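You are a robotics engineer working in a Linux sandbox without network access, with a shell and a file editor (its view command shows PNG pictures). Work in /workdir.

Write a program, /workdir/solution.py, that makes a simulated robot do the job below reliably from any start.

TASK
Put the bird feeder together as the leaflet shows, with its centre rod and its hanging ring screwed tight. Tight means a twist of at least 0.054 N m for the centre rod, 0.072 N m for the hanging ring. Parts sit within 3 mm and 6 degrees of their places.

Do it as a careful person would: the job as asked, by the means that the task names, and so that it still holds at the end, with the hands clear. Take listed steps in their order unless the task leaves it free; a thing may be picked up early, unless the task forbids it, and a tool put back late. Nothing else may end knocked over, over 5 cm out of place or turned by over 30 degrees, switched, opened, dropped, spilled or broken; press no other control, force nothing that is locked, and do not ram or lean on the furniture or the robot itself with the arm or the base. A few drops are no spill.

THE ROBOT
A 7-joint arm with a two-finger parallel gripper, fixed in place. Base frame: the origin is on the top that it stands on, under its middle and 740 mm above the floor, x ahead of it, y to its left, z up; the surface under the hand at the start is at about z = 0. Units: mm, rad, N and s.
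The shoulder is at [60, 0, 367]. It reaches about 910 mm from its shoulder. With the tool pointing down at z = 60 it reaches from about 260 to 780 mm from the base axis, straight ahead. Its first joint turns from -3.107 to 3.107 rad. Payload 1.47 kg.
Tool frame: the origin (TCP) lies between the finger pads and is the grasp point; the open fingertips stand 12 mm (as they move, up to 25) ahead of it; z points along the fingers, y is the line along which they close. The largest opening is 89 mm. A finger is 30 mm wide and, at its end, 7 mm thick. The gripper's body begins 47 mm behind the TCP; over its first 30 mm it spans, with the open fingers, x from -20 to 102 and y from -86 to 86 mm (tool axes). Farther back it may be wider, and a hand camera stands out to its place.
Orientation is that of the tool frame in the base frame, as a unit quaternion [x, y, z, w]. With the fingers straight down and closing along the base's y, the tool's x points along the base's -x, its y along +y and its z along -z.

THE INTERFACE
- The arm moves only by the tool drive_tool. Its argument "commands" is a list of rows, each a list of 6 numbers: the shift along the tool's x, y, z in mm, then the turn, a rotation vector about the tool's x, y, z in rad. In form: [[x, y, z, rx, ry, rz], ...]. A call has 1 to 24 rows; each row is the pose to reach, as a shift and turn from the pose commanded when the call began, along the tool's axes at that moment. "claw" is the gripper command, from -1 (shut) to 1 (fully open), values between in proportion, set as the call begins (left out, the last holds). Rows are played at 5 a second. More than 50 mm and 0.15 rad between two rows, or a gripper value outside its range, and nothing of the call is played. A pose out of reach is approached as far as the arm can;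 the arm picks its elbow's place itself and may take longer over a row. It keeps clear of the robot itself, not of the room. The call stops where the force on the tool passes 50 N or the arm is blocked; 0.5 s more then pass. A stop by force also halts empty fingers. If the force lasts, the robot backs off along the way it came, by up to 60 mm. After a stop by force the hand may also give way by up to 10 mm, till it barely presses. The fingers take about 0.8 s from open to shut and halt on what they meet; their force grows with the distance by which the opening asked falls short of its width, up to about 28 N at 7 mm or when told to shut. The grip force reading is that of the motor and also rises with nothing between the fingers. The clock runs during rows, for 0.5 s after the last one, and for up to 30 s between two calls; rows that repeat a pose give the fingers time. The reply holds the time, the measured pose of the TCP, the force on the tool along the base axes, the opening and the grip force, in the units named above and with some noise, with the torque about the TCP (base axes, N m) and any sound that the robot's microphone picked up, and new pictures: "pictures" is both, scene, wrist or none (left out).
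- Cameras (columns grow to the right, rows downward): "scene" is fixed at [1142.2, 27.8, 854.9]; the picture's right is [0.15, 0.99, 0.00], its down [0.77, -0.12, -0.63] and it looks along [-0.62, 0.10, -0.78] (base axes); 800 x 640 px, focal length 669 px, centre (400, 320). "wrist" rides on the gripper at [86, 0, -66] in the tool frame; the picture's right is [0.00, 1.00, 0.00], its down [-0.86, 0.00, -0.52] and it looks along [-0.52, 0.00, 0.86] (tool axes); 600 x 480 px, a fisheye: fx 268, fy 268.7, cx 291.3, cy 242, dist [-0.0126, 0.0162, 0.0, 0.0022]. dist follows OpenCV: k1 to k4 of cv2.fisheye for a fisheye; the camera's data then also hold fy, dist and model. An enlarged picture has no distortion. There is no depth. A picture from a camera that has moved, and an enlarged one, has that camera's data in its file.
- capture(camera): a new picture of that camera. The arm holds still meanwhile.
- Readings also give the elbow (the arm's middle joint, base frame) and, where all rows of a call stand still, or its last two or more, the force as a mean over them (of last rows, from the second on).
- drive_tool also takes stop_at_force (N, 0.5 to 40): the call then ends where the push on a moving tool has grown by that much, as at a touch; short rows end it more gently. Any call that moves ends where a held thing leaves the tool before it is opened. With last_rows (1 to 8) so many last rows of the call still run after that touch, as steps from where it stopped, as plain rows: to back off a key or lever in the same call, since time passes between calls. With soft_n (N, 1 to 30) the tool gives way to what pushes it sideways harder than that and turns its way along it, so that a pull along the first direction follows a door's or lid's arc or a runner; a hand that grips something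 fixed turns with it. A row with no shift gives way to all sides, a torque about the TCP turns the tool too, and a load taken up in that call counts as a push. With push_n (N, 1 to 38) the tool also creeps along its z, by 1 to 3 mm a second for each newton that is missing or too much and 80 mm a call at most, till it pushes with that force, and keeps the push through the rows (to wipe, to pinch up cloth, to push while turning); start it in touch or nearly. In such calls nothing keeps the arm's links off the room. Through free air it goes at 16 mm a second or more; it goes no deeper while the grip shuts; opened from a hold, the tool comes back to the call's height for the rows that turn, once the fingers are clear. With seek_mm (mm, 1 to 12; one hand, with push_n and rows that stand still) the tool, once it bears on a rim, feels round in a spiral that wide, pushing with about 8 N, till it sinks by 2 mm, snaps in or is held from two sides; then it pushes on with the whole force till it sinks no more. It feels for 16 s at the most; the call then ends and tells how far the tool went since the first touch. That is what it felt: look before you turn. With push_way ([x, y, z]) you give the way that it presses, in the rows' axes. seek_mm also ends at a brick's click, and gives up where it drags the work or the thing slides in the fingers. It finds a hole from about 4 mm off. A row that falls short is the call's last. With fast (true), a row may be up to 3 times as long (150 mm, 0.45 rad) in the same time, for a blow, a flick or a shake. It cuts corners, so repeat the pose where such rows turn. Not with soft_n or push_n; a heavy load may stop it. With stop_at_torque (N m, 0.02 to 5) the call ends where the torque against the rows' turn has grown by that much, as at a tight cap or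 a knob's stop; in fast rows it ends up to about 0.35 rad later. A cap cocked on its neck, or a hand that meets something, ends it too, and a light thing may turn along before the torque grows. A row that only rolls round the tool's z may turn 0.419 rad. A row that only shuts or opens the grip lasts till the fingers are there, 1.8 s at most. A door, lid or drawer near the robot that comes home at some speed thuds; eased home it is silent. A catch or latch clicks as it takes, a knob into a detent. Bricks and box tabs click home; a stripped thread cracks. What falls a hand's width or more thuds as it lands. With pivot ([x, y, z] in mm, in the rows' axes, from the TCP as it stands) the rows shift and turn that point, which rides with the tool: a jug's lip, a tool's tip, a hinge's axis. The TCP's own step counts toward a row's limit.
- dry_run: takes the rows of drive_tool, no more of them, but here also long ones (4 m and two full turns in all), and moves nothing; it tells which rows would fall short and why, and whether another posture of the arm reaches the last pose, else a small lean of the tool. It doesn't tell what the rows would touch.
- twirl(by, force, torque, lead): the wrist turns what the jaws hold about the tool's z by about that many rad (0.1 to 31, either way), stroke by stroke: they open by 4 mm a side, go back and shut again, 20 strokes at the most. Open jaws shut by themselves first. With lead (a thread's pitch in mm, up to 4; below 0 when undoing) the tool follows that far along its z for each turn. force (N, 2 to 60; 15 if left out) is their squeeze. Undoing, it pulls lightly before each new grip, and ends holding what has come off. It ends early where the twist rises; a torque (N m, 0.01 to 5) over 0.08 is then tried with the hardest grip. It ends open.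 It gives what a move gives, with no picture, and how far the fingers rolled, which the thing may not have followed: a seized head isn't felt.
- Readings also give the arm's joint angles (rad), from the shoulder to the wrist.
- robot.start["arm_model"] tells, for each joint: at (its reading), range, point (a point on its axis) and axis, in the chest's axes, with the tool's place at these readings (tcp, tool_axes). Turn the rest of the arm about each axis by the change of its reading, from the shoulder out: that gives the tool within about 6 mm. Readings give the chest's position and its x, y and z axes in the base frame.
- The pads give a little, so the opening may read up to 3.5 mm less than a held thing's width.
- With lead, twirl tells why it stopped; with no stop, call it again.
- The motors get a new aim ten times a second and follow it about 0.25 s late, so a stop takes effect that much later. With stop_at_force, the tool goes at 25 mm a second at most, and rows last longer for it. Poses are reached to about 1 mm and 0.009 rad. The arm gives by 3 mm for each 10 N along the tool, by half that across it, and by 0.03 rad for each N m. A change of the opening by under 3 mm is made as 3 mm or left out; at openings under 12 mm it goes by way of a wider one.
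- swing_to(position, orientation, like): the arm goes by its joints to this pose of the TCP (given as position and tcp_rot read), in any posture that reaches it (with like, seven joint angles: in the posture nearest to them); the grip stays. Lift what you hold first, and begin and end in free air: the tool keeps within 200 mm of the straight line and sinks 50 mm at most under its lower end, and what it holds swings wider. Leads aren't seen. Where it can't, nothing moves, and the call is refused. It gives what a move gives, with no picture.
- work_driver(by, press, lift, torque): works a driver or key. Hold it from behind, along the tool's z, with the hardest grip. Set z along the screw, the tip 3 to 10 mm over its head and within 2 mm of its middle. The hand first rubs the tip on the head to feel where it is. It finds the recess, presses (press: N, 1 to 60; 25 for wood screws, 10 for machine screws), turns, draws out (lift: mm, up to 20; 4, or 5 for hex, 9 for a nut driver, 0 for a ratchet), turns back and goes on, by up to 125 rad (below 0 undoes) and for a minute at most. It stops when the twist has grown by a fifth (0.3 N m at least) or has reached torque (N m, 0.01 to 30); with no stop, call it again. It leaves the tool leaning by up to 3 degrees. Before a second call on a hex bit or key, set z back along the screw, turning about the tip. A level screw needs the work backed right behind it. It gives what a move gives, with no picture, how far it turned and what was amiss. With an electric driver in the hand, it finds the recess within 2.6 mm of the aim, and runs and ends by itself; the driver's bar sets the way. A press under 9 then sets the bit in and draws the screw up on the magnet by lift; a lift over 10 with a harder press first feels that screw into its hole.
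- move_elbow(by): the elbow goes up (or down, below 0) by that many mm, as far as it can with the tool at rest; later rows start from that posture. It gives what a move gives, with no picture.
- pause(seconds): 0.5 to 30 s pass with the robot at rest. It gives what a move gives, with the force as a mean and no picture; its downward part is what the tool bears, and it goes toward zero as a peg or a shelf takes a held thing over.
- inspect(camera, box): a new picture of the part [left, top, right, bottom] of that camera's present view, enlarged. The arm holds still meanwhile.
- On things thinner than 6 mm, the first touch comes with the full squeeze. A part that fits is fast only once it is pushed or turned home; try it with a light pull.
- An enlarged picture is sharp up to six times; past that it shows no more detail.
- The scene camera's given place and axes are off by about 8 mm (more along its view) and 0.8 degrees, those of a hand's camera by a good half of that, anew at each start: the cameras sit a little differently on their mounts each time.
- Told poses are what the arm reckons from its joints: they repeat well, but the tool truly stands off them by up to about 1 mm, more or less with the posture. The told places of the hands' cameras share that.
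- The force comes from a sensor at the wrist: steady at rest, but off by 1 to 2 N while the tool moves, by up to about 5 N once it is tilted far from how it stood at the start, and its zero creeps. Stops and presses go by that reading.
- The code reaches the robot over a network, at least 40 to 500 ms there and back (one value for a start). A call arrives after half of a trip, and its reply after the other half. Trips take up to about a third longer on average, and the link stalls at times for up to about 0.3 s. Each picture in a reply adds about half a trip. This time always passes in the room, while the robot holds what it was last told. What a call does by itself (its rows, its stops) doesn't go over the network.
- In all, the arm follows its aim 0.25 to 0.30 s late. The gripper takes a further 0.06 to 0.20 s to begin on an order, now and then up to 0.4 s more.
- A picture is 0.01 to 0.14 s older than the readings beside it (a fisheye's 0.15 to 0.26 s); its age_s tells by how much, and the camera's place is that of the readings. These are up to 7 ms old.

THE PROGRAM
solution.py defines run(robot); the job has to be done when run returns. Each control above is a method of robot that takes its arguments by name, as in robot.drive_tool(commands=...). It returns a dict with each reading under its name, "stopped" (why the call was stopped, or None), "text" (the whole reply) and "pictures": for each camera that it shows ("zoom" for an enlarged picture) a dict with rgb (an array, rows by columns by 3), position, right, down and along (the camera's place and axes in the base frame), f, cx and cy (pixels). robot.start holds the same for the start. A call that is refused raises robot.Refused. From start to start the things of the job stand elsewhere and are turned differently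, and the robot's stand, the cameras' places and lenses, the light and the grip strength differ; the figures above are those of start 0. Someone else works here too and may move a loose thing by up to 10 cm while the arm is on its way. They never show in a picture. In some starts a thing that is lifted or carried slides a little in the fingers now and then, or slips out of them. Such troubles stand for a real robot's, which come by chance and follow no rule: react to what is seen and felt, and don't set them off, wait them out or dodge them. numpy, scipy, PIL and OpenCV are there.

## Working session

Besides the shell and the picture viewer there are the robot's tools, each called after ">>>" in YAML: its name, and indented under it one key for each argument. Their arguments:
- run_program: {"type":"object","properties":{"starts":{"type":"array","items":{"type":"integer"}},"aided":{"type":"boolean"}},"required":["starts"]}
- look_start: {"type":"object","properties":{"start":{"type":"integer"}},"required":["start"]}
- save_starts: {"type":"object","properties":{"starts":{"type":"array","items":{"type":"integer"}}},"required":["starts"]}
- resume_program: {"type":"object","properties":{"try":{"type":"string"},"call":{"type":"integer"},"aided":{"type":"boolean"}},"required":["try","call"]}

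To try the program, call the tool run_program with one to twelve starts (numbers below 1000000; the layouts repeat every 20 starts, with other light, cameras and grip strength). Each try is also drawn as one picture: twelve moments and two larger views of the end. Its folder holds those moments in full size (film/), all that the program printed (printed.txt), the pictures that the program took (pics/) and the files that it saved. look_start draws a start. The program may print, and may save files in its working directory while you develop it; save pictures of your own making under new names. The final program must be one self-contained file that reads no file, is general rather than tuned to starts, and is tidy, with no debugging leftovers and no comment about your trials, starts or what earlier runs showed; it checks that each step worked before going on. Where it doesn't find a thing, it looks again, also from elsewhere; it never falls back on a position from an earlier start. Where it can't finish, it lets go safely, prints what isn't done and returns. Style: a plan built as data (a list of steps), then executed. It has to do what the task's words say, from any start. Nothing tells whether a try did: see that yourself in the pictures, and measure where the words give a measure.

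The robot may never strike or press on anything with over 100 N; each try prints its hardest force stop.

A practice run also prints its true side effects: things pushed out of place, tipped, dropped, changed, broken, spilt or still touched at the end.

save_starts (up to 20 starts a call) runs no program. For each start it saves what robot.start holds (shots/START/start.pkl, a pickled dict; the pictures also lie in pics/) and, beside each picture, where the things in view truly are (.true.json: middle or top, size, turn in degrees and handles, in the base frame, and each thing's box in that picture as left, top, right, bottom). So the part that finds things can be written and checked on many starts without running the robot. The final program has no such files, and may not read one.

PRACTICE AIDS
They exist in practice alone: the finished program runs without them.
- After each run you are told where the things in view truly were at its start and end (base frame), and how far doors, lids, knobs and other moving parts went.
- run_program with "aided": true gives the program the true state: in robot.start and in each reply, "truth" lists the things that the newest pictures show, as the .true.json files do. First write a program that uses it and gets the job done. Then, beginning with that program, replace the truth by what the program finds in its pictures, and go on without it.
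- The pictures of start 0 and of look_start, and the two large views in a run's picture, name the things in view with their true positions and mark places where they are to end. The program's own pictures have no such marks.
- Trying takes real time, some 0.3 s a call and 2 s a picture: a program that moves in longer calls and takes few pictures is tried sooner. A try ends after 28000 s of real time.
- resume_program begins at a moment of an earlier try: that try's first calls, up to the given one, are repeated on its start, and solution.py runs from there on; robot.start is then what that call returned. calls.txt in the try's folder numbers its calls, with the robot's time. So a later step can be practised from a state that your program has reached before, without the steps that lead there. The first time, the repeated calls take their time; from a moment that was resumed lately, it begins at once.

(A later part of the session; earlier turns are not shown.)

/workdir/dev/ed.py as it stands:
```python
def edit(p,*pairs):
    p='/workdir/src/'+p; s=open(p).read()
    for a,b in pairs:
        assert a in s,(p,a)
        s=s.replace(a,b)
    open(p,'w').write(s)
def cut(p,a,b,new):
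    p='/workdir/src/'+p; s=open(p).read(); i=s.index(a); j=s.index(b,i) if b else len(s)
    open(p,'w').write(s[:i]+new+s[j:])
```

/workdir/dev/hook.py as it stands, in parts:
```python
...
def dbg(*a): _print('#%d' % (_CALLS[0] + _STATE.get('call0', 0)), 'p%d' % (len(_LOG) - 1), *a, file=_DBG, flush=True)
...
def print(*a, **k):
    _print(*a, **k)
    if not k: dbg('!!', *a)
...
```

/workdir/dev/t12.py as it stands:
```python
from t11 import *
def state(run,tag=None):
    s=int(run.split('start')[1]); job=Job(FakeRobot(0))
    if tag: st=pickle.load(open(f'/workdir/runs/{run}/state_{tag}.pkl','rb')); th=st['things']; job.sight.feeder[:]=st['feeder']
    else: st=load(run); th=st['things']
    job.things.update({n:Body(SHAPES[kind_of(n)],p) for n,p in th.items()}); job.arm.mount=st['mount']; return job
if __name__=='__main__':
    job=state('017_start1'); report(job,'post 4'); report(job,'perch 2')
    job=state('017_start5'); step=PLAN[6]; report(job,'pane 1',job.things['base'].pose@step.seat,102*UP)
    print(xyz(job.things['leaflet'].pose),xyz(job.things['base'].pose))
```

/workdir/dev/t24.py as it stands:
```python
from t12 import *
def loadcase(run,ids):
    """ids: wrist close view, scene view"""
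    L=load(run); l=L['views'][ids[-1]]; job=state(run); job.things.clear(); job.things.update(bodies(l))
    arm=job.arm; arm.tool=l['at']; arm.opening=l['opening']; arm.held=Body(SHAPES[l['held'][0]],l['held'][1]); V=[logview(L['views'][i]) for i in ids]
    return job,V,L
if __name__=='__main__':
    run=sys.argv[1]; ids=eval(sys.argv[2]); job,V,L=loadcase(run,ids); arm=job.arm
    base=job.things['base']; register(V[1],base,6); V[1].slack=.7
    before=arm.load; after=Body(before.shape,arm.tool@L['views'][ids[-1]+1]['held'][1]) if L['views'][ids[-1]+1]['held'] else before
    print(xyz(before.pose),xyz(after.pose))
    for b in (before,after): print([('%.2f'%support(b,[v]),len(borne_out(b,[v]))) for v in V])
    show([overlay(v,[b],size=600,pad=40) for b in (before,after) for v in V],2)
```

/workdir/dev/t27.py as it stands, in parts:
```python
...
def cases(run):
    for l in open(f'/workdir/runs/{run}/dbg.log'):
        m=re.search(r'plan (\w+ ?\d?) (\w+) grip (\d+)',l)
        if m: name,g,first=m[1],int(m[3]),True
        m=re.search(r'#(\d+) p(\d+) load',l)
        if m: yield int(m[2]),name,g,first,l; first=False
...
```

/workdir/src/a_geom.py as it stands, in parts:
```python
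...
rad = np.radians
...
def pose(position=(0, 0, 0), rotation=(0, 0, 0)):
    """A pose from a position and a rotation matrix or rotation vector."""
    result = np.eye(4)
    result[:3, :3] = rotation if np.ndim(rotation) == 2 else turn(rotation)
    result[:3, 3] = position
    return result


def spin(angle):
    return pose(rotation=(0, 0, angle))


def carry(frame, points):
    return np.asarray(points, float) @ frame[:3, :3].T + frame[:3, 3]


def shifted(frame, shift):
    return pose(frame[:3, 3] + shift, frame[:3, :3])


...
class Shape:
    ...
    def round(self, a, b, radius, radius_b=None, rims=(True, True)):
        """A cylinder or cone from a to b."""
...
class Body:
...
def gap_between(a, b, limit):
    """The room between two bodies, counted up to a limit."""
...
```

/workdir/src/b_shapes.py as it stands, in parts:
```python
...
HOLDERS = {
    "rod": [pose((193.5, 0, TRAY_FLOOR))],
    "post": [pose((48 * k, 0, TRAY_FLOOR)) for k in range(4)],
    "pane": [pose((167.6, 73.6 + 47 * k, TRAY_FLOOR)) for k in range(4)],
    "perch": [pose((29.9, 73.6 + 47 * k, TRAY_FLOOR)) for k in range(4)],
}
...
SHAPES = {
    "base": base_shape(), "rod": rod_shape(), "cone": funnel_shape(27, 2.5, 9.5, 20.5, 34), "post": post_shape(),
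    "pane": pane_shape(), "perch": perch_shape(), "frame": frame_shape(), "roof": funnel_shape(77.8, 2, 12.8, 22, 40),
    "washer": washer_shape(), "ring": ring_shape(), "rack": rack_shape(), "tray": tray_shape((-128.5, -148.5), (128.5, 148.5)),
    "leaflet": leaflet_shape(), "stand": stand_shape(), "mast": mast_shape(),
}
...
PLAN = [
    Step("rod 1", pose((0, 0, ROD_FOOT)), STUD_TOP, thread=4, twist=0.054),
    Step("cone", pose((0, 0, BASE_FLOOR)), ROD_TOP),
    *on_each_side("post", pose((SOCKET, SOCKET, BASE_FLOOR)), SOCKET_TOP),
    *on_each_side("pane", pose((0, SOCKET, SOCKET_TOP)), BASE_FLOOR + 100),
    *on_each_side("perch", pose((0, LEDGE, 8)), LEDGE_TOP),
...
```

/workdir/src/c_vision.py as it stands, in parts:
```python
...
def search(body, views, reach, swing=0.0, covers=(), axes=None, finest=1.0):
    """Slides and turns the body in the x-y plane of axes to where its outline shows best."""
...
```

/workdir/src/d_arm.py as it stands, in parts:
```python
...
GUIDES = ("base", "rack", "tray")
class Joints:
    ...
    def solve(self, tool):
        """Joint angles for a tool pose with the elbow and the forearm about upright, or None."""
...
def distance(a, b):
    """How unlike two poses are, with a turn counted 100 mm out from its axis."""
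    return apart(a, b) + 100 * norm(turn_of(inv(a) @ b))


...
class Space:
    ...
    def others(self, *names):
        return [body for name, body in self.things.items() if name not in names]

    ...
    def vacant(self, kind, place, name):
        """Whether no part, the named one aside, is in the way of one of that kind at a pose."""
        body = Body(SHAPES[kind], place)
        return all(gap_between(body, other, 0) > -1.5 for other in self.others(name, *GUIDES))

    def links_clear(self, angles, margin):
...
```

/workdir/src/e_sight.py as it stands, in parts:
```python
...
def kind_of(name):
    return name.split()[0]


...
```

```bash
cd /workdir/dev; python3 - <<'E'
from ed import *
edit('d_arm.py',('''        return all(gap_between(body, other, 0) > -1.5 for other in self.others(name, *GUIDES))
''','''        return all(gap_between(body, other, 0) > -1.5 and other.distance(carry(place, body.shape.core)).min() > -0.5
                   for other in self.others(name, *GUIDES))
'''))
E
cat > t29.py <<'E'
from t12 import *
rng=np.random.default_rng(int(sys.argv[2]))
for run in eval(sys.argv[1]):
  for k in range(int(sys.argv[3])):
    job=state(run,'survey'); job.things.update({f'{kd} {n}':Body(SHAPES[kd],job.things['rack'].pose@h) for kd,H in HOLDERS.items() for n,h in enumerate(H,1)})
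    b=job.things['base']; p0=b.pose
    while True:
        d=rng.uniform(-1,1,2)*float(sys.argv[4]); a=rng.uniform(-20,20); b.pose=shifted(p0@spin(rad(a)),(*d,0))
        if all(gap_between(b,job.things[n],8)>=8 for n in ('rack','tray','leaflet','stand')): break
    bad=[]; t=time.time()
    for step in PLAN:
        if kind_of(step.name) in ('rod','post','roof','washer','ring') and False: r=['F']
        else: r=solve(job,step)
        if r[-1][0]!='F': bad.append(step.name); job.things[step.name].pose=b.pose@step.seat
        elif len(r)>1: bad.append('(%s x%d)'%(step.name,len(r)))
    print(run,d.round(0),round(a),'leaflet gap %.0f'%gap_between(b,job.things['leaflet'],200),bad,'%.0fs'%(time.time()-t),flush=True)
E
timeout 550 python3 t29.py "['018_start%d'%s for s in (1,2,3,5)]" 0 4 50 > /tmp/a & timeout 550 python3 t29.py "['018_start%d'%s for s in (6,8,9)]+['017_start4']" 1 4 50 > /tmp/b; wait; cat /tmp/a /tmp/b
```

```text
018_start1 [ 14. -23.] -18 leaflet gap 67 [] 12s
018_start1 [-48.  31.] 17 leaflet gap 51 [] 12s
018_start1 [11. 23.] 2 leaflet gap 96 [] 13s
018_start1 [44. 32.] -20 leaflet gap 114 ['perch 4'] 19s
018_start2 [ 36. -47.] 9 leaflet gap 150 ['washer'] 8s
018_start2 [ 12. -12.] 20 leaflet gap 106 ['washer'] 8s
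018_start2 [48. 19.] 6 leaflet gap 97 ['washer'] 8s
018_start2 [ 19. -11.] -15 leaflet gap 118 ['washer'] 8s
018_start3 [22.  3.] -8 leaflet gap 96 [] 12s
018_start3 [-1. 39.] 17 leaflet gap 121 [] 12s
018_start3 [-14.   7.] -7 leaflet gap 82 [] 12s
018_start3 [  9. -16.] -4 leaflet gap 81 [] 11s
018_start5 [ 39. -27.] 5 leaflet gap 97 [] 10s
018_start5 [-26.  38.] -18 leaflet gap 10 ['(pane 2 x2)', 'perch 1'] 15s
018_start5 [ 30. -27.] -18 leaflet gap 75 [] 10s
018_start5 [  8. -20.] 7 leaflet gap 74 [] 13s
018_start6 [ 1. 45.] -14 leaflet gap 109 ['washer'] 13s
018_start6 [33. -9.] 2 leaflet gap 109 ['washer'] 13s
018_start6 [-47.  25.] 2 leaflet gap 83 ['washer'] 11s
018_start6 [-17.  29.] -8 leaflet gap 96 ['washer'] 11s
018_start8 [ -5. -37.] -4 leaflet gap 32 ['perch 3'] 18s
018_start8 [-30. -24.] 10 leaflet gap 17 ['perch 3'] 19s
018_start8 [-22.  -1.] 19 leaflet gap 31 [] 13s
018_start8 [46. 22.] 2 leaflet gap 97 [] 13s
018_start9 [  2. -38.] 5 leaflet gap 80 ['washer'] 11s
018_start9 [28. 11.] 17 leaflet gap 68 ['washer'] 9s
018_start9 [-44.  14.] 14 leaflet gap 18 ['(pane 1 x2)', 'perch 1', 'washer'] 16s
018_start9 [  9. -24.] 14 leaflet gap 76 ['washer'] 10s
017_start4 [1. 1.] 10 leaflet gap 118 [] 10s
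017_start4 [-35.  32.] 7 leaflet gap 119 [] 8s
017_start4 [36. 38.] -1 leaflet gap 157 [] 10s
017_start4 [22. 34.] -9 leaflet gap 132 [] 8s
```

```bash
cd /workdir; ./b end
```

```text
2110 solution.py
```

>>> run_program:
  starts: [2,3,5,6,8,9]

```text
start 2: the program ran to its end; ended at 1289 s after 580 calls; force stops 0; side effects: none; picture: runs/020_start2/film.png
truly, at the start (base frame, mm): feeder base middle [346.0, -337.0, 13.0], turned 0.0 degrees; seed cone middle [159.0, -405.0, 21.0], turned -2.0 degrees; grooved post middle [575.0, -385.0, 54.0], turned 0.0 degrees; clear pane middle [743.0, -170.0, 44.0], turned 0.0 degrees; perch middle [605.0, -170.0, 25.0], turned 0.0 degrees; grooved post middle [623.0, -385.0, 54.0], turned 0.0 degrees; clear pane middle [743.0, -217.0, 44.0], turned 0.0 degrees; perch middle [605.0, -217.0, 25.0], turned 0.0 degrees; grooved post middle [671.0, -385.0, 54.0], turned 0.0 degrees; clear pane middle [743.0, -264.0, 44.0], turned 0.0 degrees; perch middle [605.0, -264.0, 25.0], turned 0.0 degrees; grooved post middle [719.0, -385.0, 54.0], turned 0.0 degrees; clear pane middle [743.0, -311.0, 44.0], turned 0.0 degrees; perch middle [605.0, -311.0, 25.0], turned 0.0 degrees; top frame middle [28.0, -396.0, 16.0], turned -2.0 degrees; copper roof middle [134.0, -255.0, 24.0], turned -2.0 degrees
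truly, at the end (base frame, mm): feeder base middle [347.0, -338.0, 13.0], turned 0.0 degrees; grooved post middle [387.0, -378.0, 58.0], turned -91.0 degrees; clear pane middle [346.0, -378.0, 66.0], turned 0.0 degrees; perch middle [347.0, -421.0, 29.0], turned 0.0 degrees; clear pane middle [346.0, -298.0, 66.0], turned 0.0 degrees; perch middle [347.0, -255.0, 29.0], turned 0.0 degrees; grooved post middle [386.0, -298.0, 58.0], turned 0.0 degrees; grooved post middle [306.0, -378.0, 58.0], turned 0.0 degrees; clear pane middle [387.0, -338.0, 66.0], turned -90.0 degrees; perch middle [430.0, -338.0, 29.0], turned -90.0 degrees; top frame middle [347.0, -338.0, 112.0], turned 0.0 degrees; copper roof middle [347.0, -338.0, 136.0], turned 22.0 degrees; rain washer middle [347.0, -338.0, 159.0], turned 46.0 degrees; hanging ring middle [347.0, -338.0, 185.0], turned 38.0 degrees; feeder leaflet middle [421.0, -22.0, 133.0], turned -1.0 degrees; pane tray middle [673.0, -285.0, 15.0], turned 0.0 degrees
== survey call 26 real 125
== rod 1 call 98 real 356
== cone call 123 real 451
== post 1 call 143 real 510
== post 2 call 163 real 569
== post 3 call 183 real 633
== post 4 call 203 real 706
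== pane 1 call 231 real 820
== pane 2 call 255 real 928
== pane 3 call 292 real 1076
== pane 4 call 329 real 1251
== perch 1 call 351 real 1323
== perch 2 call 371 real 1398
== perch 3 call 391 real 1475
== perch 4 call 411 real 1542
== frame call 435 real 1620
== roof call 458 real 1708
== washer call 488 real 1803
== ring call 571 real 2471
review []
calls 580 pictures 135 real 2496 s cpu 280 s

start 3: the program ran to its end; ended at 1563 s after 793 calls; force stops 0; side effects: none; picture: runs/020_start3/film.png
truly, at the start (base frame, mm): feeder base middle [571.0, 108.0, 13.0], turned 132.0 degrees; seed cone middle [801.0, 42.0, 21.0], turned 128.0 degrees; grooved post middle [502.0, 325.0, 54.0], turned 135.0 degrees; clear pane middle [231.0, 292.0, 44.0], turned 135.0 degrees; perch middle [329.0, 194.0, 25.0], turned 135.0 degrees; grooved post middle [468.0, 359.0, 54.0], turned 135.0 degrees; clear pane middle [264.0, 325.0, 44.0], turned 135.0 degrees; perch middle [362.0, 228.0, 25.0], turned 135.0 degrees; grooved post middle [434.0, 393.0, 54.0], turned 135.0 degrees; clear pane middle [298.0, 359.0, 44.0], turned 135.0 degrees; perch middle [395.0, 261.0, 25.0], turned 135.0 degrees; grooved post middle [400.0, 427.0, 54.0], turned 135.0 degrees; clear pane middle [331.0, 392.0, 44.0], turned 135.0 degrees; perch middle [429.0, 294.0, 25.0], turned 135.0 degrees; top frame middle [878.0, -65.0, 16.0], turned 128.0 degrees; copper roof middle [701.0, -74.0, 24.0], turned 128.0 degrees
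truly, at the end (base frame, mm): feeder base middle [569.0, 109.0, 13.0], turned 133.0 degrees; grooved post middle [572.0, 166.0, 58.0], turned 133.0 degrees; clear pane middle [599.0, 136.0, 66.0], turned -48.0 degrees; perch middle [631.0, 165.0, 29.0], turned 133.0 degrees; grooved post middle [567.0, 53.0, 58.0], turned 132.0 degrees; perch middle [508.0, 53.0, 29.0], turned -47.0 degrees; grooved post middle [513.0, 112.0, 58.0], turned 132.0 degrees; clear pane middle [596.0, 80.0, 66.0], turned 42.0 degrees; perch middle [626.0, 48.0, 29.0], turned 42.0 degrees; grooved post middle [626.0, 107.0, 58.0], turned 132.0 degrees; clear pane middle [543.0, 139.0, 66.0], turned 43.0 degrees; perch middle [514.0, 170.0, 29.0], turned -137.0 degrees; copper roof middle [570.0, 109.0, 136.0], turned 140.0 degrees; rain washer middle [570.0, 109.0, 159.0], turned 155.0 degrees; hanging ring middle [569.0, 109.0, 185.0], turned 84.0 degrees; pane tray middle [362.0, 324.0, 15.0], turned 135.0 degrees
== survey call 26 real 198
== rod 1 call 104 real 413
== cone call 130 real 501
== post 1 call 149 real 553
== post 2 call 169 real 610
== post 3 call 191 real 673
== post 4 call 211 real 736
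== pane 1 call 235 real 822
== pane 2 call 263 real 931
pane 3: the part does not go in
== pane 3 call 326 real 1225
pane 4: the part does not go in
pane 4: the part does not go in
pane 4: the part does not go in
== pane 4 call 497 real 2041
perch 1: the part does not go in
== perch 1 call 560 real 2252
== perch 2 call 581 real 2327
== perch 3 call 605 real 2410
== perch 4 call 628 real 2488
== frame call 652 real 2585
== roof call 676 real 2670
== washer call 696 real 2738
== ring call 784 real 3348
review []
calls 793 pictures 158 real 3374 s cpu 359 s

start 5: the program ran to its end; ended at 2089 s after 869 calls; force stops 0; side effects: none; picture: runs/020_start5/film.png
truly, at the start (base frame, mm): feeder base middle [426.0, 63.0, 13.0], turned 38.0 degrees; seed cone middle [382.0, -157.0, 21.0], turned 46.0 degrees; grooved post middle [679.0, 134.0, 54.0], turned 45.0 degrees; clear pane middle [646.0, 405.0, 44.0], turned 45.0 degrees; perch middle [569.0, 434.0, 5.0], turned -124.0 degrees; grooved post middle [713.0, 168.0, 54.0], turned 45.0 degrees; clear pane middle [679.0, 372.0, 44.0], turned 45.0 degrees; perch middle [581.0, 274.0, 25.0], turned 45.0 degrees; grooved post middle [747.0, 202.0, 54.0], turned 45.0 degrees; clear pane middle [712.0, 339.0, 44.0], turned 45.0 degrees; perch middle [614.0, 241.0, 25.0], turned 45.0 degrees; grooved post middle [781.0, 236.0, 54.0], turned 45.0 degrees; clear pane middle [745.0, 305.0, 44.0], turned 45.0 degrees; perch middle [648.0, 208.0, 25.0], turned 45.0 degrees; top frame middle [287.0, -249.0, 16.0], turned 46.0 degrees; copper roof middle [254.0, -75.0, 24.0], turned 46.0 degrees
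truly, at the end (base frame, mm): feeder base middle [418.0, 63.0, 13.0], turned 43.0 degrees; grooved post middle [420.0, 120.0, 58.0], turned 43.0 degrees; clear pane middle [448.0, 91.0, 66.0], turned -47.0 degrees; perch middle [479.0, 120.0, 29.0], turned 133.0 degrees; perch middle [357.0, 7.0, 29.0], turned -47.0 degrees; grooved post middle [362.0, 66.0, 58.0], turned 43.0 degrees; clear pane middle [445.0, 34.0, 66.0], turned 44.0 degrees; perch middle [474.0, 3.0, 29.0], turned 43.0 degrees; grooved post middle [475.0, 61.0, 58.0], turned 132.0 degrees; clear pane middle [391.0, 93.0, 66.0], turned 42.0 degrees; perch middle [362.0, 125.0, 29.0], turned 43.0 degrees; copper roof middle [419.0, 63.0, 136.0], turned 80.0 degrees; rain washer middle [419.0, 64.0, 159.0], turned 121.0 degrees; hanging ring middle [418.0, 64.0, 185.0], turned -100.0 degrees; feeder leaflet middle [314.0, 294.0, 133.0], turned 45.0 degrees; pane tray middle [674.0, 278.0, 15.0], turned 45.0 degrees
== survey call 26 real 159
== rod 1 call 100 real 395
cone: the fingers did not close on the part
cone: the part is not where it was seen
== cone call 143 real 523
== post 1 call 163 real 580
== post 2 call 182 real 644
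== post 3 call 202 real 718
== post 4 call 223 real 787
== pane 1 call 271 real 990
== pane 2 call 292 real 1083
pane 3: the part slipped out of the fingers
pane 3: the part is not where it was seen
pane 3: the part does not go in
pane 3: the part does not go in
pane 3: the part does not go in
== pane 3 call 487 real 2347
== pane 4 call 509 real 2473
== perch 1 call 535 real 2572
== perch 2 call 561 real 2674
== perch 3 call 586 real 2777
== perch 4 call 699 real 3135
== frame call 723 real 3235
== roof call 746 real 3348
== washer call 768 real 3434
== ring call 860 real 4136
review []
calls 869 pictures 195 real 4163 s cpu 526 s

start 6: the program ran to its end; ended at 1314 s after 576 calls; force stops 0; side effects: none; picture: runs/020_start6/film.png
truly, at the start (base frame, mm): feeder base middle [594.0, 37.0, 13.0], turned 132.0 degrees; seed cone middle [786.0, -44.0, 21.0], turned 135.0 degrees; grooved post middle [488.0, 245.0, 54.0], turned 131.0 degrees; clear pane middle [215.0, 233.0, 44.0], turned 131.0 degrees; perch middle [305.0, 128.0, 25.0], turned 131.0 degrees; grooved post middle [457.0, 281.0, 54.0], turned 131.0 degrees; clear pane middle [251.0, 263.0, 44.0], turned 131.0 degrees; perch middle [341.0, 158.0, 25.0], turned 131.0 degrees; grooved post middle [425.0, 318.0, 54.0], turned 131.0 degrees; clear pane middle [287.0, 294.0, 44.0], turned 131.0 degrees; perch middle [376.0, 189.0, 25.0], turned 131.0 degrees; grooved post middle [394.0, 354.0, 54.0], turned 131.0 degrees; clear pane middle [322.0, 324.0, 44.0], turned 131.0 degrees; perch middle [412.0, 219.0, 25.0], turned 131.0 degrees; top frame middle [876.0, -141.0, 16.0], turned 135.0 degrees; copper roof middle [701.0, -171.0, 24.0], turned 135.0 degrees
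truly, at the end (base frame, mm): feeder base middle [593.0, 38.0, 13.0], turned 132.0 degrees; grooved post middle [597.0, 94.0, 58.0], turned 132.0 degrees; clear pane middle [623.0, 64.0, 66.0], turned -48.0 degrees; perch middle [655.0, 93.0, 29.0], turned 132.0 degrees; grooved post middle [590.0, -19.0, 58.0], turned 132.0 degrees; perch middle [531.0, -18.0, 29.0], turned -48.0 degrees; clear pane middle [621.0, 8.0, 66.0], turned 41.0 degrees; perch middle [649.0, -24.0, 29.0], turned 42.0 degrees; grooved post middle [650.0, 34.0, 58.0], turned 132.0 degrees; clear pane middle [567.0, 67.0, 66.0], turned 42.0 degrees; perch middle [537.0, 99.0, 29.0], turned -138.0 degrees; copper roof middle [594.0, 38.0, 136.0], turned 153.0 degrees; rain washer middle [594.0, 38.0, 159.0], turned 119.0 degrees; hanging ring middle [593.0, 38.0, 185.0], turned 161.0 degrees; pane tray middle [348.0, 254.0, 15.0], turned 131.0 degrees; feeder leaflet middle [373.0, -163.0, 133.0], turned 135.0 degrees
== survey call 26 real 198
== rod 1 call 98 real 421
== cone call 125 real 517
== post 1 call 147 real 573
== post 2 call 167 real 636
== post 3 call 188 real 703
== post 4 call 208 real 766
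== pane 1 call 231 real 859
== pane 2 call 254 real 949
== pane 3 call 283 real 1067
== pane 4 call 315 real 1270
== perch 1 call 343 real 1357
== perch 2 call 364 real 1433
== perch 3 call 386 real 1508
== perch 4 call 407 real 1573
== frame call 430 real 1656
== roof call 459 real 1769
== washer call 479 real 1843
== ring call 566 real 2479
review []
calls 575 pictures 134 real 2507 s cpu 347 s

start 8: the program ran to its end; ended at 1339 s after 691 calls; force stops 0; side effects: none; picture: runs/020_start8/film.png
truly, at the start (base frame, mm): feeder base middle [553.0, 12.0, 13.0], turned 134.0 degrees; seed cone middle [787.0, -32.0, 21.0], turned 137.0 degrees; grooved post middle [502.0, 255.0, 54.0], turned 135.0 degrees; clear pane middle [231.0, 221.0, 44.0], turned 135.0 degrees; perch middle [329.0, 124.0, 25.0], turned 135.0 degrees; grooved post middle [468.0, 289.0, 54.0], turned 135.0 degrees; clear pane middle [264.0, 255.0, 44.0], turned 135.0 degrees; perch middle [362.0, 157.0, 25.0], turned 135.0 degrees; grooved post middle [434.0, 323.0, 54.0], turned 135.0 degrees; clear pane middle [298.0, 288.0, 44.0], turned 135.0 degrees; perch middle [224.0, 104.0, 5.0], turned 131.0 degrees; grooved post middle [400.0, 356.0, 54.0], turned 135.0 degrees; clear pane middle [331.0, 321.0, 44.0], turned 135.0 degrees; perch middle [428.0, 224.0, 25.0], turned 135.0 degrees; top frame middle [881.0, -125.0, 16.0], turned 137.0 degrees; copper roof middle [708.0, -162.0, 24.0], turned 137.0 degrees
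truly, at the end (base frame, mm): feeder base middle [554.0, 9.0, 13.0], turned 130.0 degrees; grooved post middle [559.0, 65.0, 58.0], turned 130.0 degrees; clear pane middle [585.0, 35.0, 66.0], turned -50.0 degrees; perch middle [607.0, -54.0, 29.0], turned 40.0 degrees; grooved post middle [549.0, -47.0, 58.0], turned 40.0 degrees; perch middle [618.0, 62.0, 29.0], turned 130.0 degrees; clear pane middle [580.0, -22.0, 66.0], turned 40.0 degrees; perch middle [490.0, -44.0, 29.0], turned 129.0 degrees; grooved post middle [610.0, 4.0, 58.0], turned 130.0 degrees; clear pane middle [529.0, 40.0, 66.0], turned 40.0 degrees; perch middle [501.0, 73.0, 29.0], turned -140.0 degrees; top frame middle [554.0, 9.0, 112.0], turned -141.0 degrees; copper roof middle [554.0, 9.0, 136.0], turned 146.0 degrees; rain washer middle [554.0, 9.0, 159.0], turned -167.0 degrees; hanging ring middle [554.0, 9.0, 185.0], turned 162.0 degrees; pane tray middle [362.0, 253.0, 15.0], turned 135.0 degrees
== survey call 26 real 152
== rod 1 call 103 real 359
== cone call 132 real 464
== post 1 call 152 real 517
== post 2 call 172 real 572
== post 3 call 194 real 630
== post 4 call 214 real 691
== pane 1 call 238 real 777
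== pane 2 call 261 real 858
== pane 3 call 284 real 947
== pane 4 call 308 real 1036
== perch 1 call 330 real 1092
perch 2: no grip is in reach
== perch 2 call 402 real 1291
== perch 3 call 489 real 1532
== perch 4 call 517 real 1606
frame: the fingers met something on their way
== frame call 548 real 1707
== roof call 571 real 1793
== washer call 591 real 1862
== ring call 681 real 2515
review []
calls 690 pictures 163 real 2542 s cpu 347 s

start 9: the program ran to its end; ended at 1198 s after 595 calls; force stops 0; side effects: none; picture: runs/020_start9/film.png
truly, at the start (base frame, mm): feeder base middle [419.0, 65.0, 13.0], turned 43.0 degrees; seed cone middle [381.0, -156.0, 21.0], turned 46.0 degrees; grooved post middle [679.0, 134.0, 54.0], turned 45.0 degrees; clear pane middle [646.0, 405.0, 44.0], turned 45.0 degrees; perch middle [548.0, 308.0, 25.0], turned 45.0 degrees; grooved post middle [713.0, 168.0, 54.0], turned 45.0 degrees; clear pane middle [679.0, 372.0, 44.0], turned 45.0 degrees; perch middle [581.0, 274.0, 25.0], turned 45.0 degrees; grooved post middle [747.0, 202.0, 54.0], turned 45.0 degrees; clear pane middle [712.0, 339.0, 44.0], turned 45.0 degrees; perch middle [614.0, 241.0, 25.0], turned 45.0 degrees; grooved post middle [781.0, 236.0, 54.0], turned 45.0 degrees; clear pane middle [745.0, 305.0, 44.0], turned 45.0 degrees; perch middle [648.0, 208.0, 25.0], turned 45.0 degrees; top frame middle [286.0, -248.0, 16.0], turned 46.0 degrees; copper roof middle [252.0, -74.0, 24.0], turned 46.0 degrees
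truly, at the end (base frame, mm): feeder base middle [420.0, 64.0, 13.0], turned 42.0 degrees; grooved post middle [423.0, 121.0, 58.0], turned 42.0 degrees; perch middle [481.0, 120.0, 29.0], turned -48.0 degrees; grooved post middle [417.0, 8.0, 58.0], turned 42.0 degrees; clear pane middle [390.0, 38.0, 66.0], turned 133.0 degrees; perch middle [359.0, 9.0, 29.0], turned -48.0 degrees; grooved post middle [364.0, 67.0, 58.0], turned 42.0 degrees; clear pane middle [447.0, 35.0, 66.0], turned 42.0 degrees; perch middle [476.0, 3.0, 29.0], turned 42.0 degrees; grooved post middle [477.0, 61.0, 58.0], turned 132.0 degrees; clear pane middle [393.0, 93.0, 66.0], turned 42.0 degrees; perch middle [365.0, 126.0, 29.0], turned 42.0 degrees; copper roof middle [420.0, 64.0, 136.0], turned 81.0 degrees; rain washer middle [420.0, 64.0, 159.0], turned 111.0 degrees; hanging ring middle [420.0, 65.0, 185.0], turned -22.0 degrees; feeder leaflet middle [279.0, 291.0, 133.0], turned 51.0 degrees
== survey call 26 real 103
== rod 1 call 103 real 321
== cone call 128 real 407
== post 1 call 148 real 460
== post 2 call 167 real 514
== post 3 call 187 real 571
== post 4 call 208 real 637
== pane 1 call 254 real 815
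== pane 2 call 275 real 895
== pane 3 call 297 real 990
== pane 4 call 332 real 1133
== perch 1 call 353 real 1198
== perch 2 call 374 real 1264
== perch 3 call 396 real 1339
== perch 4 call 417 real 1413
== frame call 442 real 1500
== roof call 465 real 1588
== washer call 495 real 1667
== ring call 586 real 2334
review []
calls 595 pictures 138 real 2361 s cpu 281 s
```

```bash
cd /workdir; rm -rf src_v3; cp -r src src_v3; cat > dev/s1.py <<'E'
import re,sys
# compact per-insertion summary: s1.py RUN kinds
run=sys.argv[1]; kinds=sys.argv[2].split(','); on=False; low=[]
def flush():
    global low
    if low: print('     lower z:',' '.join(low)); low=[]
for l in open(f'/workdir/runs/{run}/dbg.log'):
    l=re.sub(r' +',' ',l.strip()).replace('[ ','[').replace("'",'')
    m=re.search(r'plan (\w+) ?\d? (\w+) grip',l)
    if m: on=m[1] in kinds
    if not on: continue
    m=re.search(r'lower \[(.*?)\] \[(.*?)\]',l)
    if m: v=[float(x) for x in m[1].split()]; low.append('%.0f'%v[2]); continue
    if re.search(r'plan|load|!! [^=]|merits' if len(sys.argv)<4 else sys.argv[3],l): flush(); print(l[:150])
flush()
E
for s in 3 9; do echo S$s; python3 dev/s1.py 020_start$s pane; done
```

```text
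S3
#211 p51 plan pane 1 final grip 3 [325.74 396.5 91.97 135.07]
#226 p55 load 0.71 [0.72 -0.74 0.13] [-0.02 -0.05 0.39] [0.98/125, 0.31/87]
     lower z: 1
#235 p57 plan pane 2 final grip 9 [288.37 367.38 94.47 135.07]
#249 p61 merits [[13.0, 3.0], [14.0, 25.0], [13.0, 3.0], [8.0, -3.0], [15.0, 19.0], [12.0, -3.0], [11.0, 9.0], [9.0, -9.0], [13.0, -0.0]] [5.2 0. 4.5 
#249 p61 load 0.96 [0.31 5.24 0.19] [0.22 0.26 -3.09] [0.97/148, 0.95/104]
#249 p61 replan (True, base)
#254 p64 load 0.88 [-0.14 -0.73 0.04] [0.07 0.06 -0.05] [0.93/149, 0.81/98]
     lower z: 2
#263 p66 plan pane 3 final grip 3 [259.36 329.94 91.97 135.07]
#277 p70 load 0.87 [-0.36 0.69 -0.25] [-0.84 -0.72 -1.74] [0.97/161, 0.69/97]
     lower z: 10 11 11 11 12 11 12 12 11 12 12 12 13 12 13
#309 p70 !! pane 3: the part does not go in
#317 p73 load 0.97 [1.13 -1.88 0.1 ] [0.14 0.17 1.29] [0.98/161, 0.95/98]
     lower z: 1
#326 p75 plan pane 4 final grip 3 [226.17 296.67 91.97 135.07]
#342 p79 merits [[9.0, 22.0], [15.0, 17.0], [4.0, -0.0], [13.0, -4.0], [15.0, 25.0], [7.0, 3.0], [10.0, 12.0], [8.0, -0.0], [13.0, 8.0]] [4.1 4.1 3.6 
#342 p79 load 0.91 [1.47 -1.77 0.16] [-0.21 -0.15 0.85] [0.91/129, 0.90/98]
     lower z: 5 5 4 4 4 4 4 4 4 4 4 4 4 4 4
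#374 p79 !! pane 4: the part does not go in
#383 p82 merits [[8.0, 18.0], [16.0, 24.0], [8.0, 18.0], [12.0, -0.0], [15.0, 22.0], [7.0, -1.0], [9.0, -7.0], [7.0, -3.0], [11.0, 5.0]] [3.7 0. 5. 3.
#383 p82 load 0.94 [2.33 3.01 -0.04] [-0.04 -0.04 -0.2 ] [0.95/129, 0.93/101]
     lower z: 7 7 7 6 6 7 6 6 6 6 6 6 6 6 6
#415 p82 !! pane 4: the part does not go in
#424 p85 merits [[10.0, 17.0], [15.0, 23.0], [10.0, 17.0], [8.0, -5.0], [15.0, 23.0], [11.0, -2.0], [13.0, 23.0], [7.0, -3.0], [11.0, 3.0]] [3.3 0. 5.
#424 p85 load 0.89 [1.79 1.05 0.07] [0.03 0.07 0.11] [0.92/132, 0.85/100]
     lower z: 4 4 3 4 4 4 3 3 4 4 4 4 4 3 3
#456 p85 !! pane 4: the part does not go in
#460 p85 replan (False, rack)
#467 p88 merits [[9.0, -9.0], [12.0, 21.0], [9.0, -9.0], [14.0, 14.0], [11.0, 24.0], [8.0, -2.0], [9.0, 14.0], [10.0, -1.0], [9.0, 10.0]] [3.5 0. 3.3 
#467 p88 load 0.89 [2.49 1.69 -0.12] [0.09 -0.26 0.09] [0.88/134, 0.90/138]
     lower z: 0
#474 p90 plan pane 4 final grip 3 [324.45 397.56 91.57 135.33]
#488 p94 load 0.92 [-0.06 -0.86 0.32] [-0.6 -0.23 -0.16] [0.97/129, 0.87/99]
     lower z: 1
S9
#208 p49 plan pane 1 base grip 8 [735.15 294.66 94.47 45.11]
#221 p53 load 0.81 [-0.11 1.1 -0.16] [0.25 -0.05 0.32] [0.77/134, 0.87/90]
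     lower z: -1
#230 p55 plan pane 1 final grip 3 [453.15 40.2 113.9 42.71]
#245 p59 load 0.96 [-0.4 0.06 -0.26] [-0.04 -0.43 0.16] [0.95/122, 0.98/111]
     lower z: 1
#254 p61 plan pane 2 final grip 6 [703.16 329.14 94.8 45.11]
#266 p65 load 0.83 [-0.03 0.89 0.14] [-0.11 0.03 0.28] [0.81/143, 0.86/95]
     lower z: 2
#275 p67 plan pane 3 final grip 6 [669.86 362.31 94.8 45.11]
#288 p71 load 0.96 [-0.12 1.04 -0.09] [0.11 0.02 -0.05] [0.99/144, 0.94/123]
     lower z: 2
#297 p73 plan pane 4 final grip 6 [636.56 395.48 94.8 45.11]
#311 p77 load 0.87 [0.19 0.59 0.02] [0.01 0.09 0.19] [0.99/144, 0.73/128]
     lower z: 4 4 4 4 4 4 2
```

```bash
cd /workdir; for s in 5 2 6; do echo S$s; python3 dev/s1.py 020_start$s pane 'plan|load|!! [^=]'; done; grep -A16 "p70 load" runs/020_start3/dbg.log | cut -c1-100 | tail -15 | head -6;  grep -A6 "p79 load" runs/020_start3/dbg.log | cut -c1-100 | tail -6
```

```text
S5
#223 p53 plan pane 1 base grip 6 [736.11 297.48 94.8 44.87]
#236 p57 load 0.89 [-0.11 1.09 -0.28] [0.02 0.3 0.06] [0.84/147, 0.96/109]
     lower z: 2 2
#247 p59 plan pane 1 final grip 3 [457.18 37.54 113.71 37.93]
#262 p63 load 0.95 [0.1 0.06 0.05] [0.29 0.48 0.47] [0.96/123, 0.91/41]
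     lower z: 0
#271 p65 plan pane 2 final grip 6 [702.95 330.79 94.8 44.87]
#283 p69 load 0.87 [0.02 1.05 -0.36] [0.16 0.09 0.07] [0.80/145, 0.96/112]
     lower z: -2
#292 p71 plan pane 3 final grip 6 [669.79 364.09 94.8 44.87]
#299 p72 !! pane 3: the part slipped out of the fingers
#314 p77 !! pane 3: the part is not where it was seen
#320 p79 plan pane 3 final grip 6 [664.7 368.16 94.8 45.19]
#334 p83 load 0.88 [-0.22 1.19 -0.05] [0.97 -0.04 -0.25] [0.96/166, 0.76/109]
     lower z: 8 9 9 8 9 9 9 8 8 9 9 8 8 8 8
#366 p83 !! pane 3: the part does not go in
#375 p86 load 0.90 [-0.05 -0.01 -0. ] [0.03 0.08 -0.24] [0.95/169, 0.82/113]
     lower z: 9 9 9 9 9 10 9 9 9 9 9 8 9 9 9
#407 p86 !! pane 3: the part does not go in
#416 p89 load 0.92 [-0.01 0.05 -0.03] [-0.1 -0.03 -0.3 ] [0.95/170, 0.87/113]
     lower z: 8 8 9 9 9 9 9 9 9 9 9 8 8 9 9
#448 p89 !! pane 3: the part does not go in
#452 p89 replan (False, rack)
#458 p92 load 0.70 [-0.24 0. -0.01] [-0.97 -0.37 0.21] [0.77/102, 0.64/101]
     lower z: -2
#465 p94 plan pane 3 final grip 6 [731.62 300.58 94.72 45.12]
#478 p98 load 0.95 [1.92 2.13 -0.43] [0.26 0.15 0.08] [1.00/110, 0.90/105]
     lower z: -2
#487 p100 plan pane 4 final grip 6 [632.48 400.45 94.8 45.15]
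#500 p104 load 0.84 [-0.15 0.61 -0.18] [0.03 -0. 0.14] [0.74/146, 0.96/133]
     lower z: -0
S2
#203 p49 plan pane 1 final grip 6 [729.96 -311.6 94.8 -0.51]
#217 p53 load 0.83 [-1.66 6.39 -0.1 ] [-0.26 0.57 1.82] [0.88/177, 0.76/131]
#217 p53 replan (True, base)
#222 p56 load 0.82 [-0.03 0.03 0.01] [-0.09 0.03 -0.03] [0.90/186, 0.71/134]
     lower z: -0
#231 p58 plan pane 2 final grip 6 [730.38 -264.6 94.8 -0.51]
#244 p62 load 0.85 [0.42 0.11 -0.33] [0.09 0.8 0.1 ] [0.79/143, 0.92/123]
     lower z: 3 2
#255 p64 plan pane 3 final grip 6 [730.8 -217.6 94.8 -0.51]
#269 p68 load 0.80 [0.28 -0.25 -0.01] [-0.1 0.68 -0.17] [0.83/140, 0.76/115]
     lower z: 5 4 4 4 4 5 4 1
#292 p70 plan pane 4 final grip 6 [731.22 -170.61 94.8 -0.51]
#306 p74 load 0.81 [-0.18 -0.3 0.25] [-0.32 0.44 -0.14] [0.82/148, 0.79/121]
     lower z: 4 2 3 3 3 4 4 0
S6
#208 p49 plan pane 1 final grip 3 [317.68 330.26 91.97 130.32]
#222 p53 load 0.83 [0.5 -1.25 -0.19] [0.48 0.5 -0.75] [0.95/131, 0.67/101]
     lower z: 1
#231 p55 plan pane 2 final grip 1 [283.15 298.31 92.84 130.32]
#245 p59 load 0.81 [0.72 -0.76 -0.42] [0.31 0.13 -0.23] [0.99/145, 0.58/117]
     lower z: 1
#254 p61 plan pane 3 final grip 3 [246.01 269.43 91.97 130.32]
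#268 p65 load 0.85 [0.18 0.15 -0.14] [0.23 0.44 0.21] [0.95/129, 0.65/63]
     lower z: 82 82 82 0
#290 p69 plan pane 4 final grip 3 [209.69 238.58 92.02 130.37]
#304 p73 load 0.86 [-0.46 0.38 -1.15] [-0.45 -0.56 -0.89] [0.99/162, 0.43/53]
     lower z: 82 1
#283 p70 lower [-0.24  0.12 10.82] [-0.4 -1.2 -1.3]
#285 p70 lower [-0.05  0.21 11.07] [-1.2 -1.  -1. ]
#287 p70 lower [-0.21  0.21 11.48] [-0.7 -1.3 -1.5]
#289 p70 lower [-0.6   0.03 11.61] [-1.  -0.6 -0.5]
#291 p70 lower [ 0.86 -0.34 11.37] [-0.6 -0.7 -2.5]
#293 p70 lower [ 0.6   0.01 11.76] [-1.6 -1.6 -0.9]
#346 p79 lower [0.84 0.01 4.74] [-0.2 -1.1 -0.3]
#348 p79 lower [0.65 0.35 4.87] [-0.6 -1.6 -0.3]
#350 p79 lower [0.42 0.28 4.22] [-0.4 -1.  -0.8]
#352 p79 lower [0.6  0.17 4.42] [-0.1 -1.1 -0.3]
#354 p79 lower [-0.03 -0.69  4.36] [-0.2 -0.6 -0.3]
#356 p79 lower [ 0.45 -0.18  4.37] [-0.3 -0.6 -0.2]
```

```bash
cd /workdir/dev; timeout 300 python3 t27.py 020_start3 "[55,61,70,73,79,82,85,88]" | cut -c1-150
```

```text
55 pane 1 3 load 0.71 [ 0.72 -0.74  0.13] [-0.02 -0.05  0.39] ['0.98/125', '0.31/87'] 2s
61 pane 2 9 load 0.96 [0.31 5.27 0.19] [ 0.22  0.26 -3.08] ['0.98/146', '0.95/104'] 2s
70 pane 3 3 load 0.87 [-0.38  0.74 -0.26] [-0.85 -0.73 -1.72] ['0.98/161', '0.70/97'] 2s
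73 pane 3 3 load 0.96 [ 1.29 -1.99  0.09] [0.14 0.16 1.24] ['0.98/161', '0.93/98'] 2s
79 pane 4 3 load 0.91 [ 1.46 -1.78  0.16] [-0.22 -0.15  0.85] ['0.91/129', '0.90/98'] 2s
82 pane 4 3 load 0.93 [ 2.35  2.98 -0.05] [-0.04 -0.05 -0.2 ] ['0.95/128', '0.90/101'] 2s
85 pane 4 3 load 0.89 [1.8  1.04 0.07] [0.03 0.07 0.12] ['0.92/132', '0.85/100'] 2s
88 pane 4 3 load 0.89 [ 2.46  1.68 -0.12] [ 0.08 -0.25  0.1 ] ['0.88/135', '0.90/138'] 2s
```

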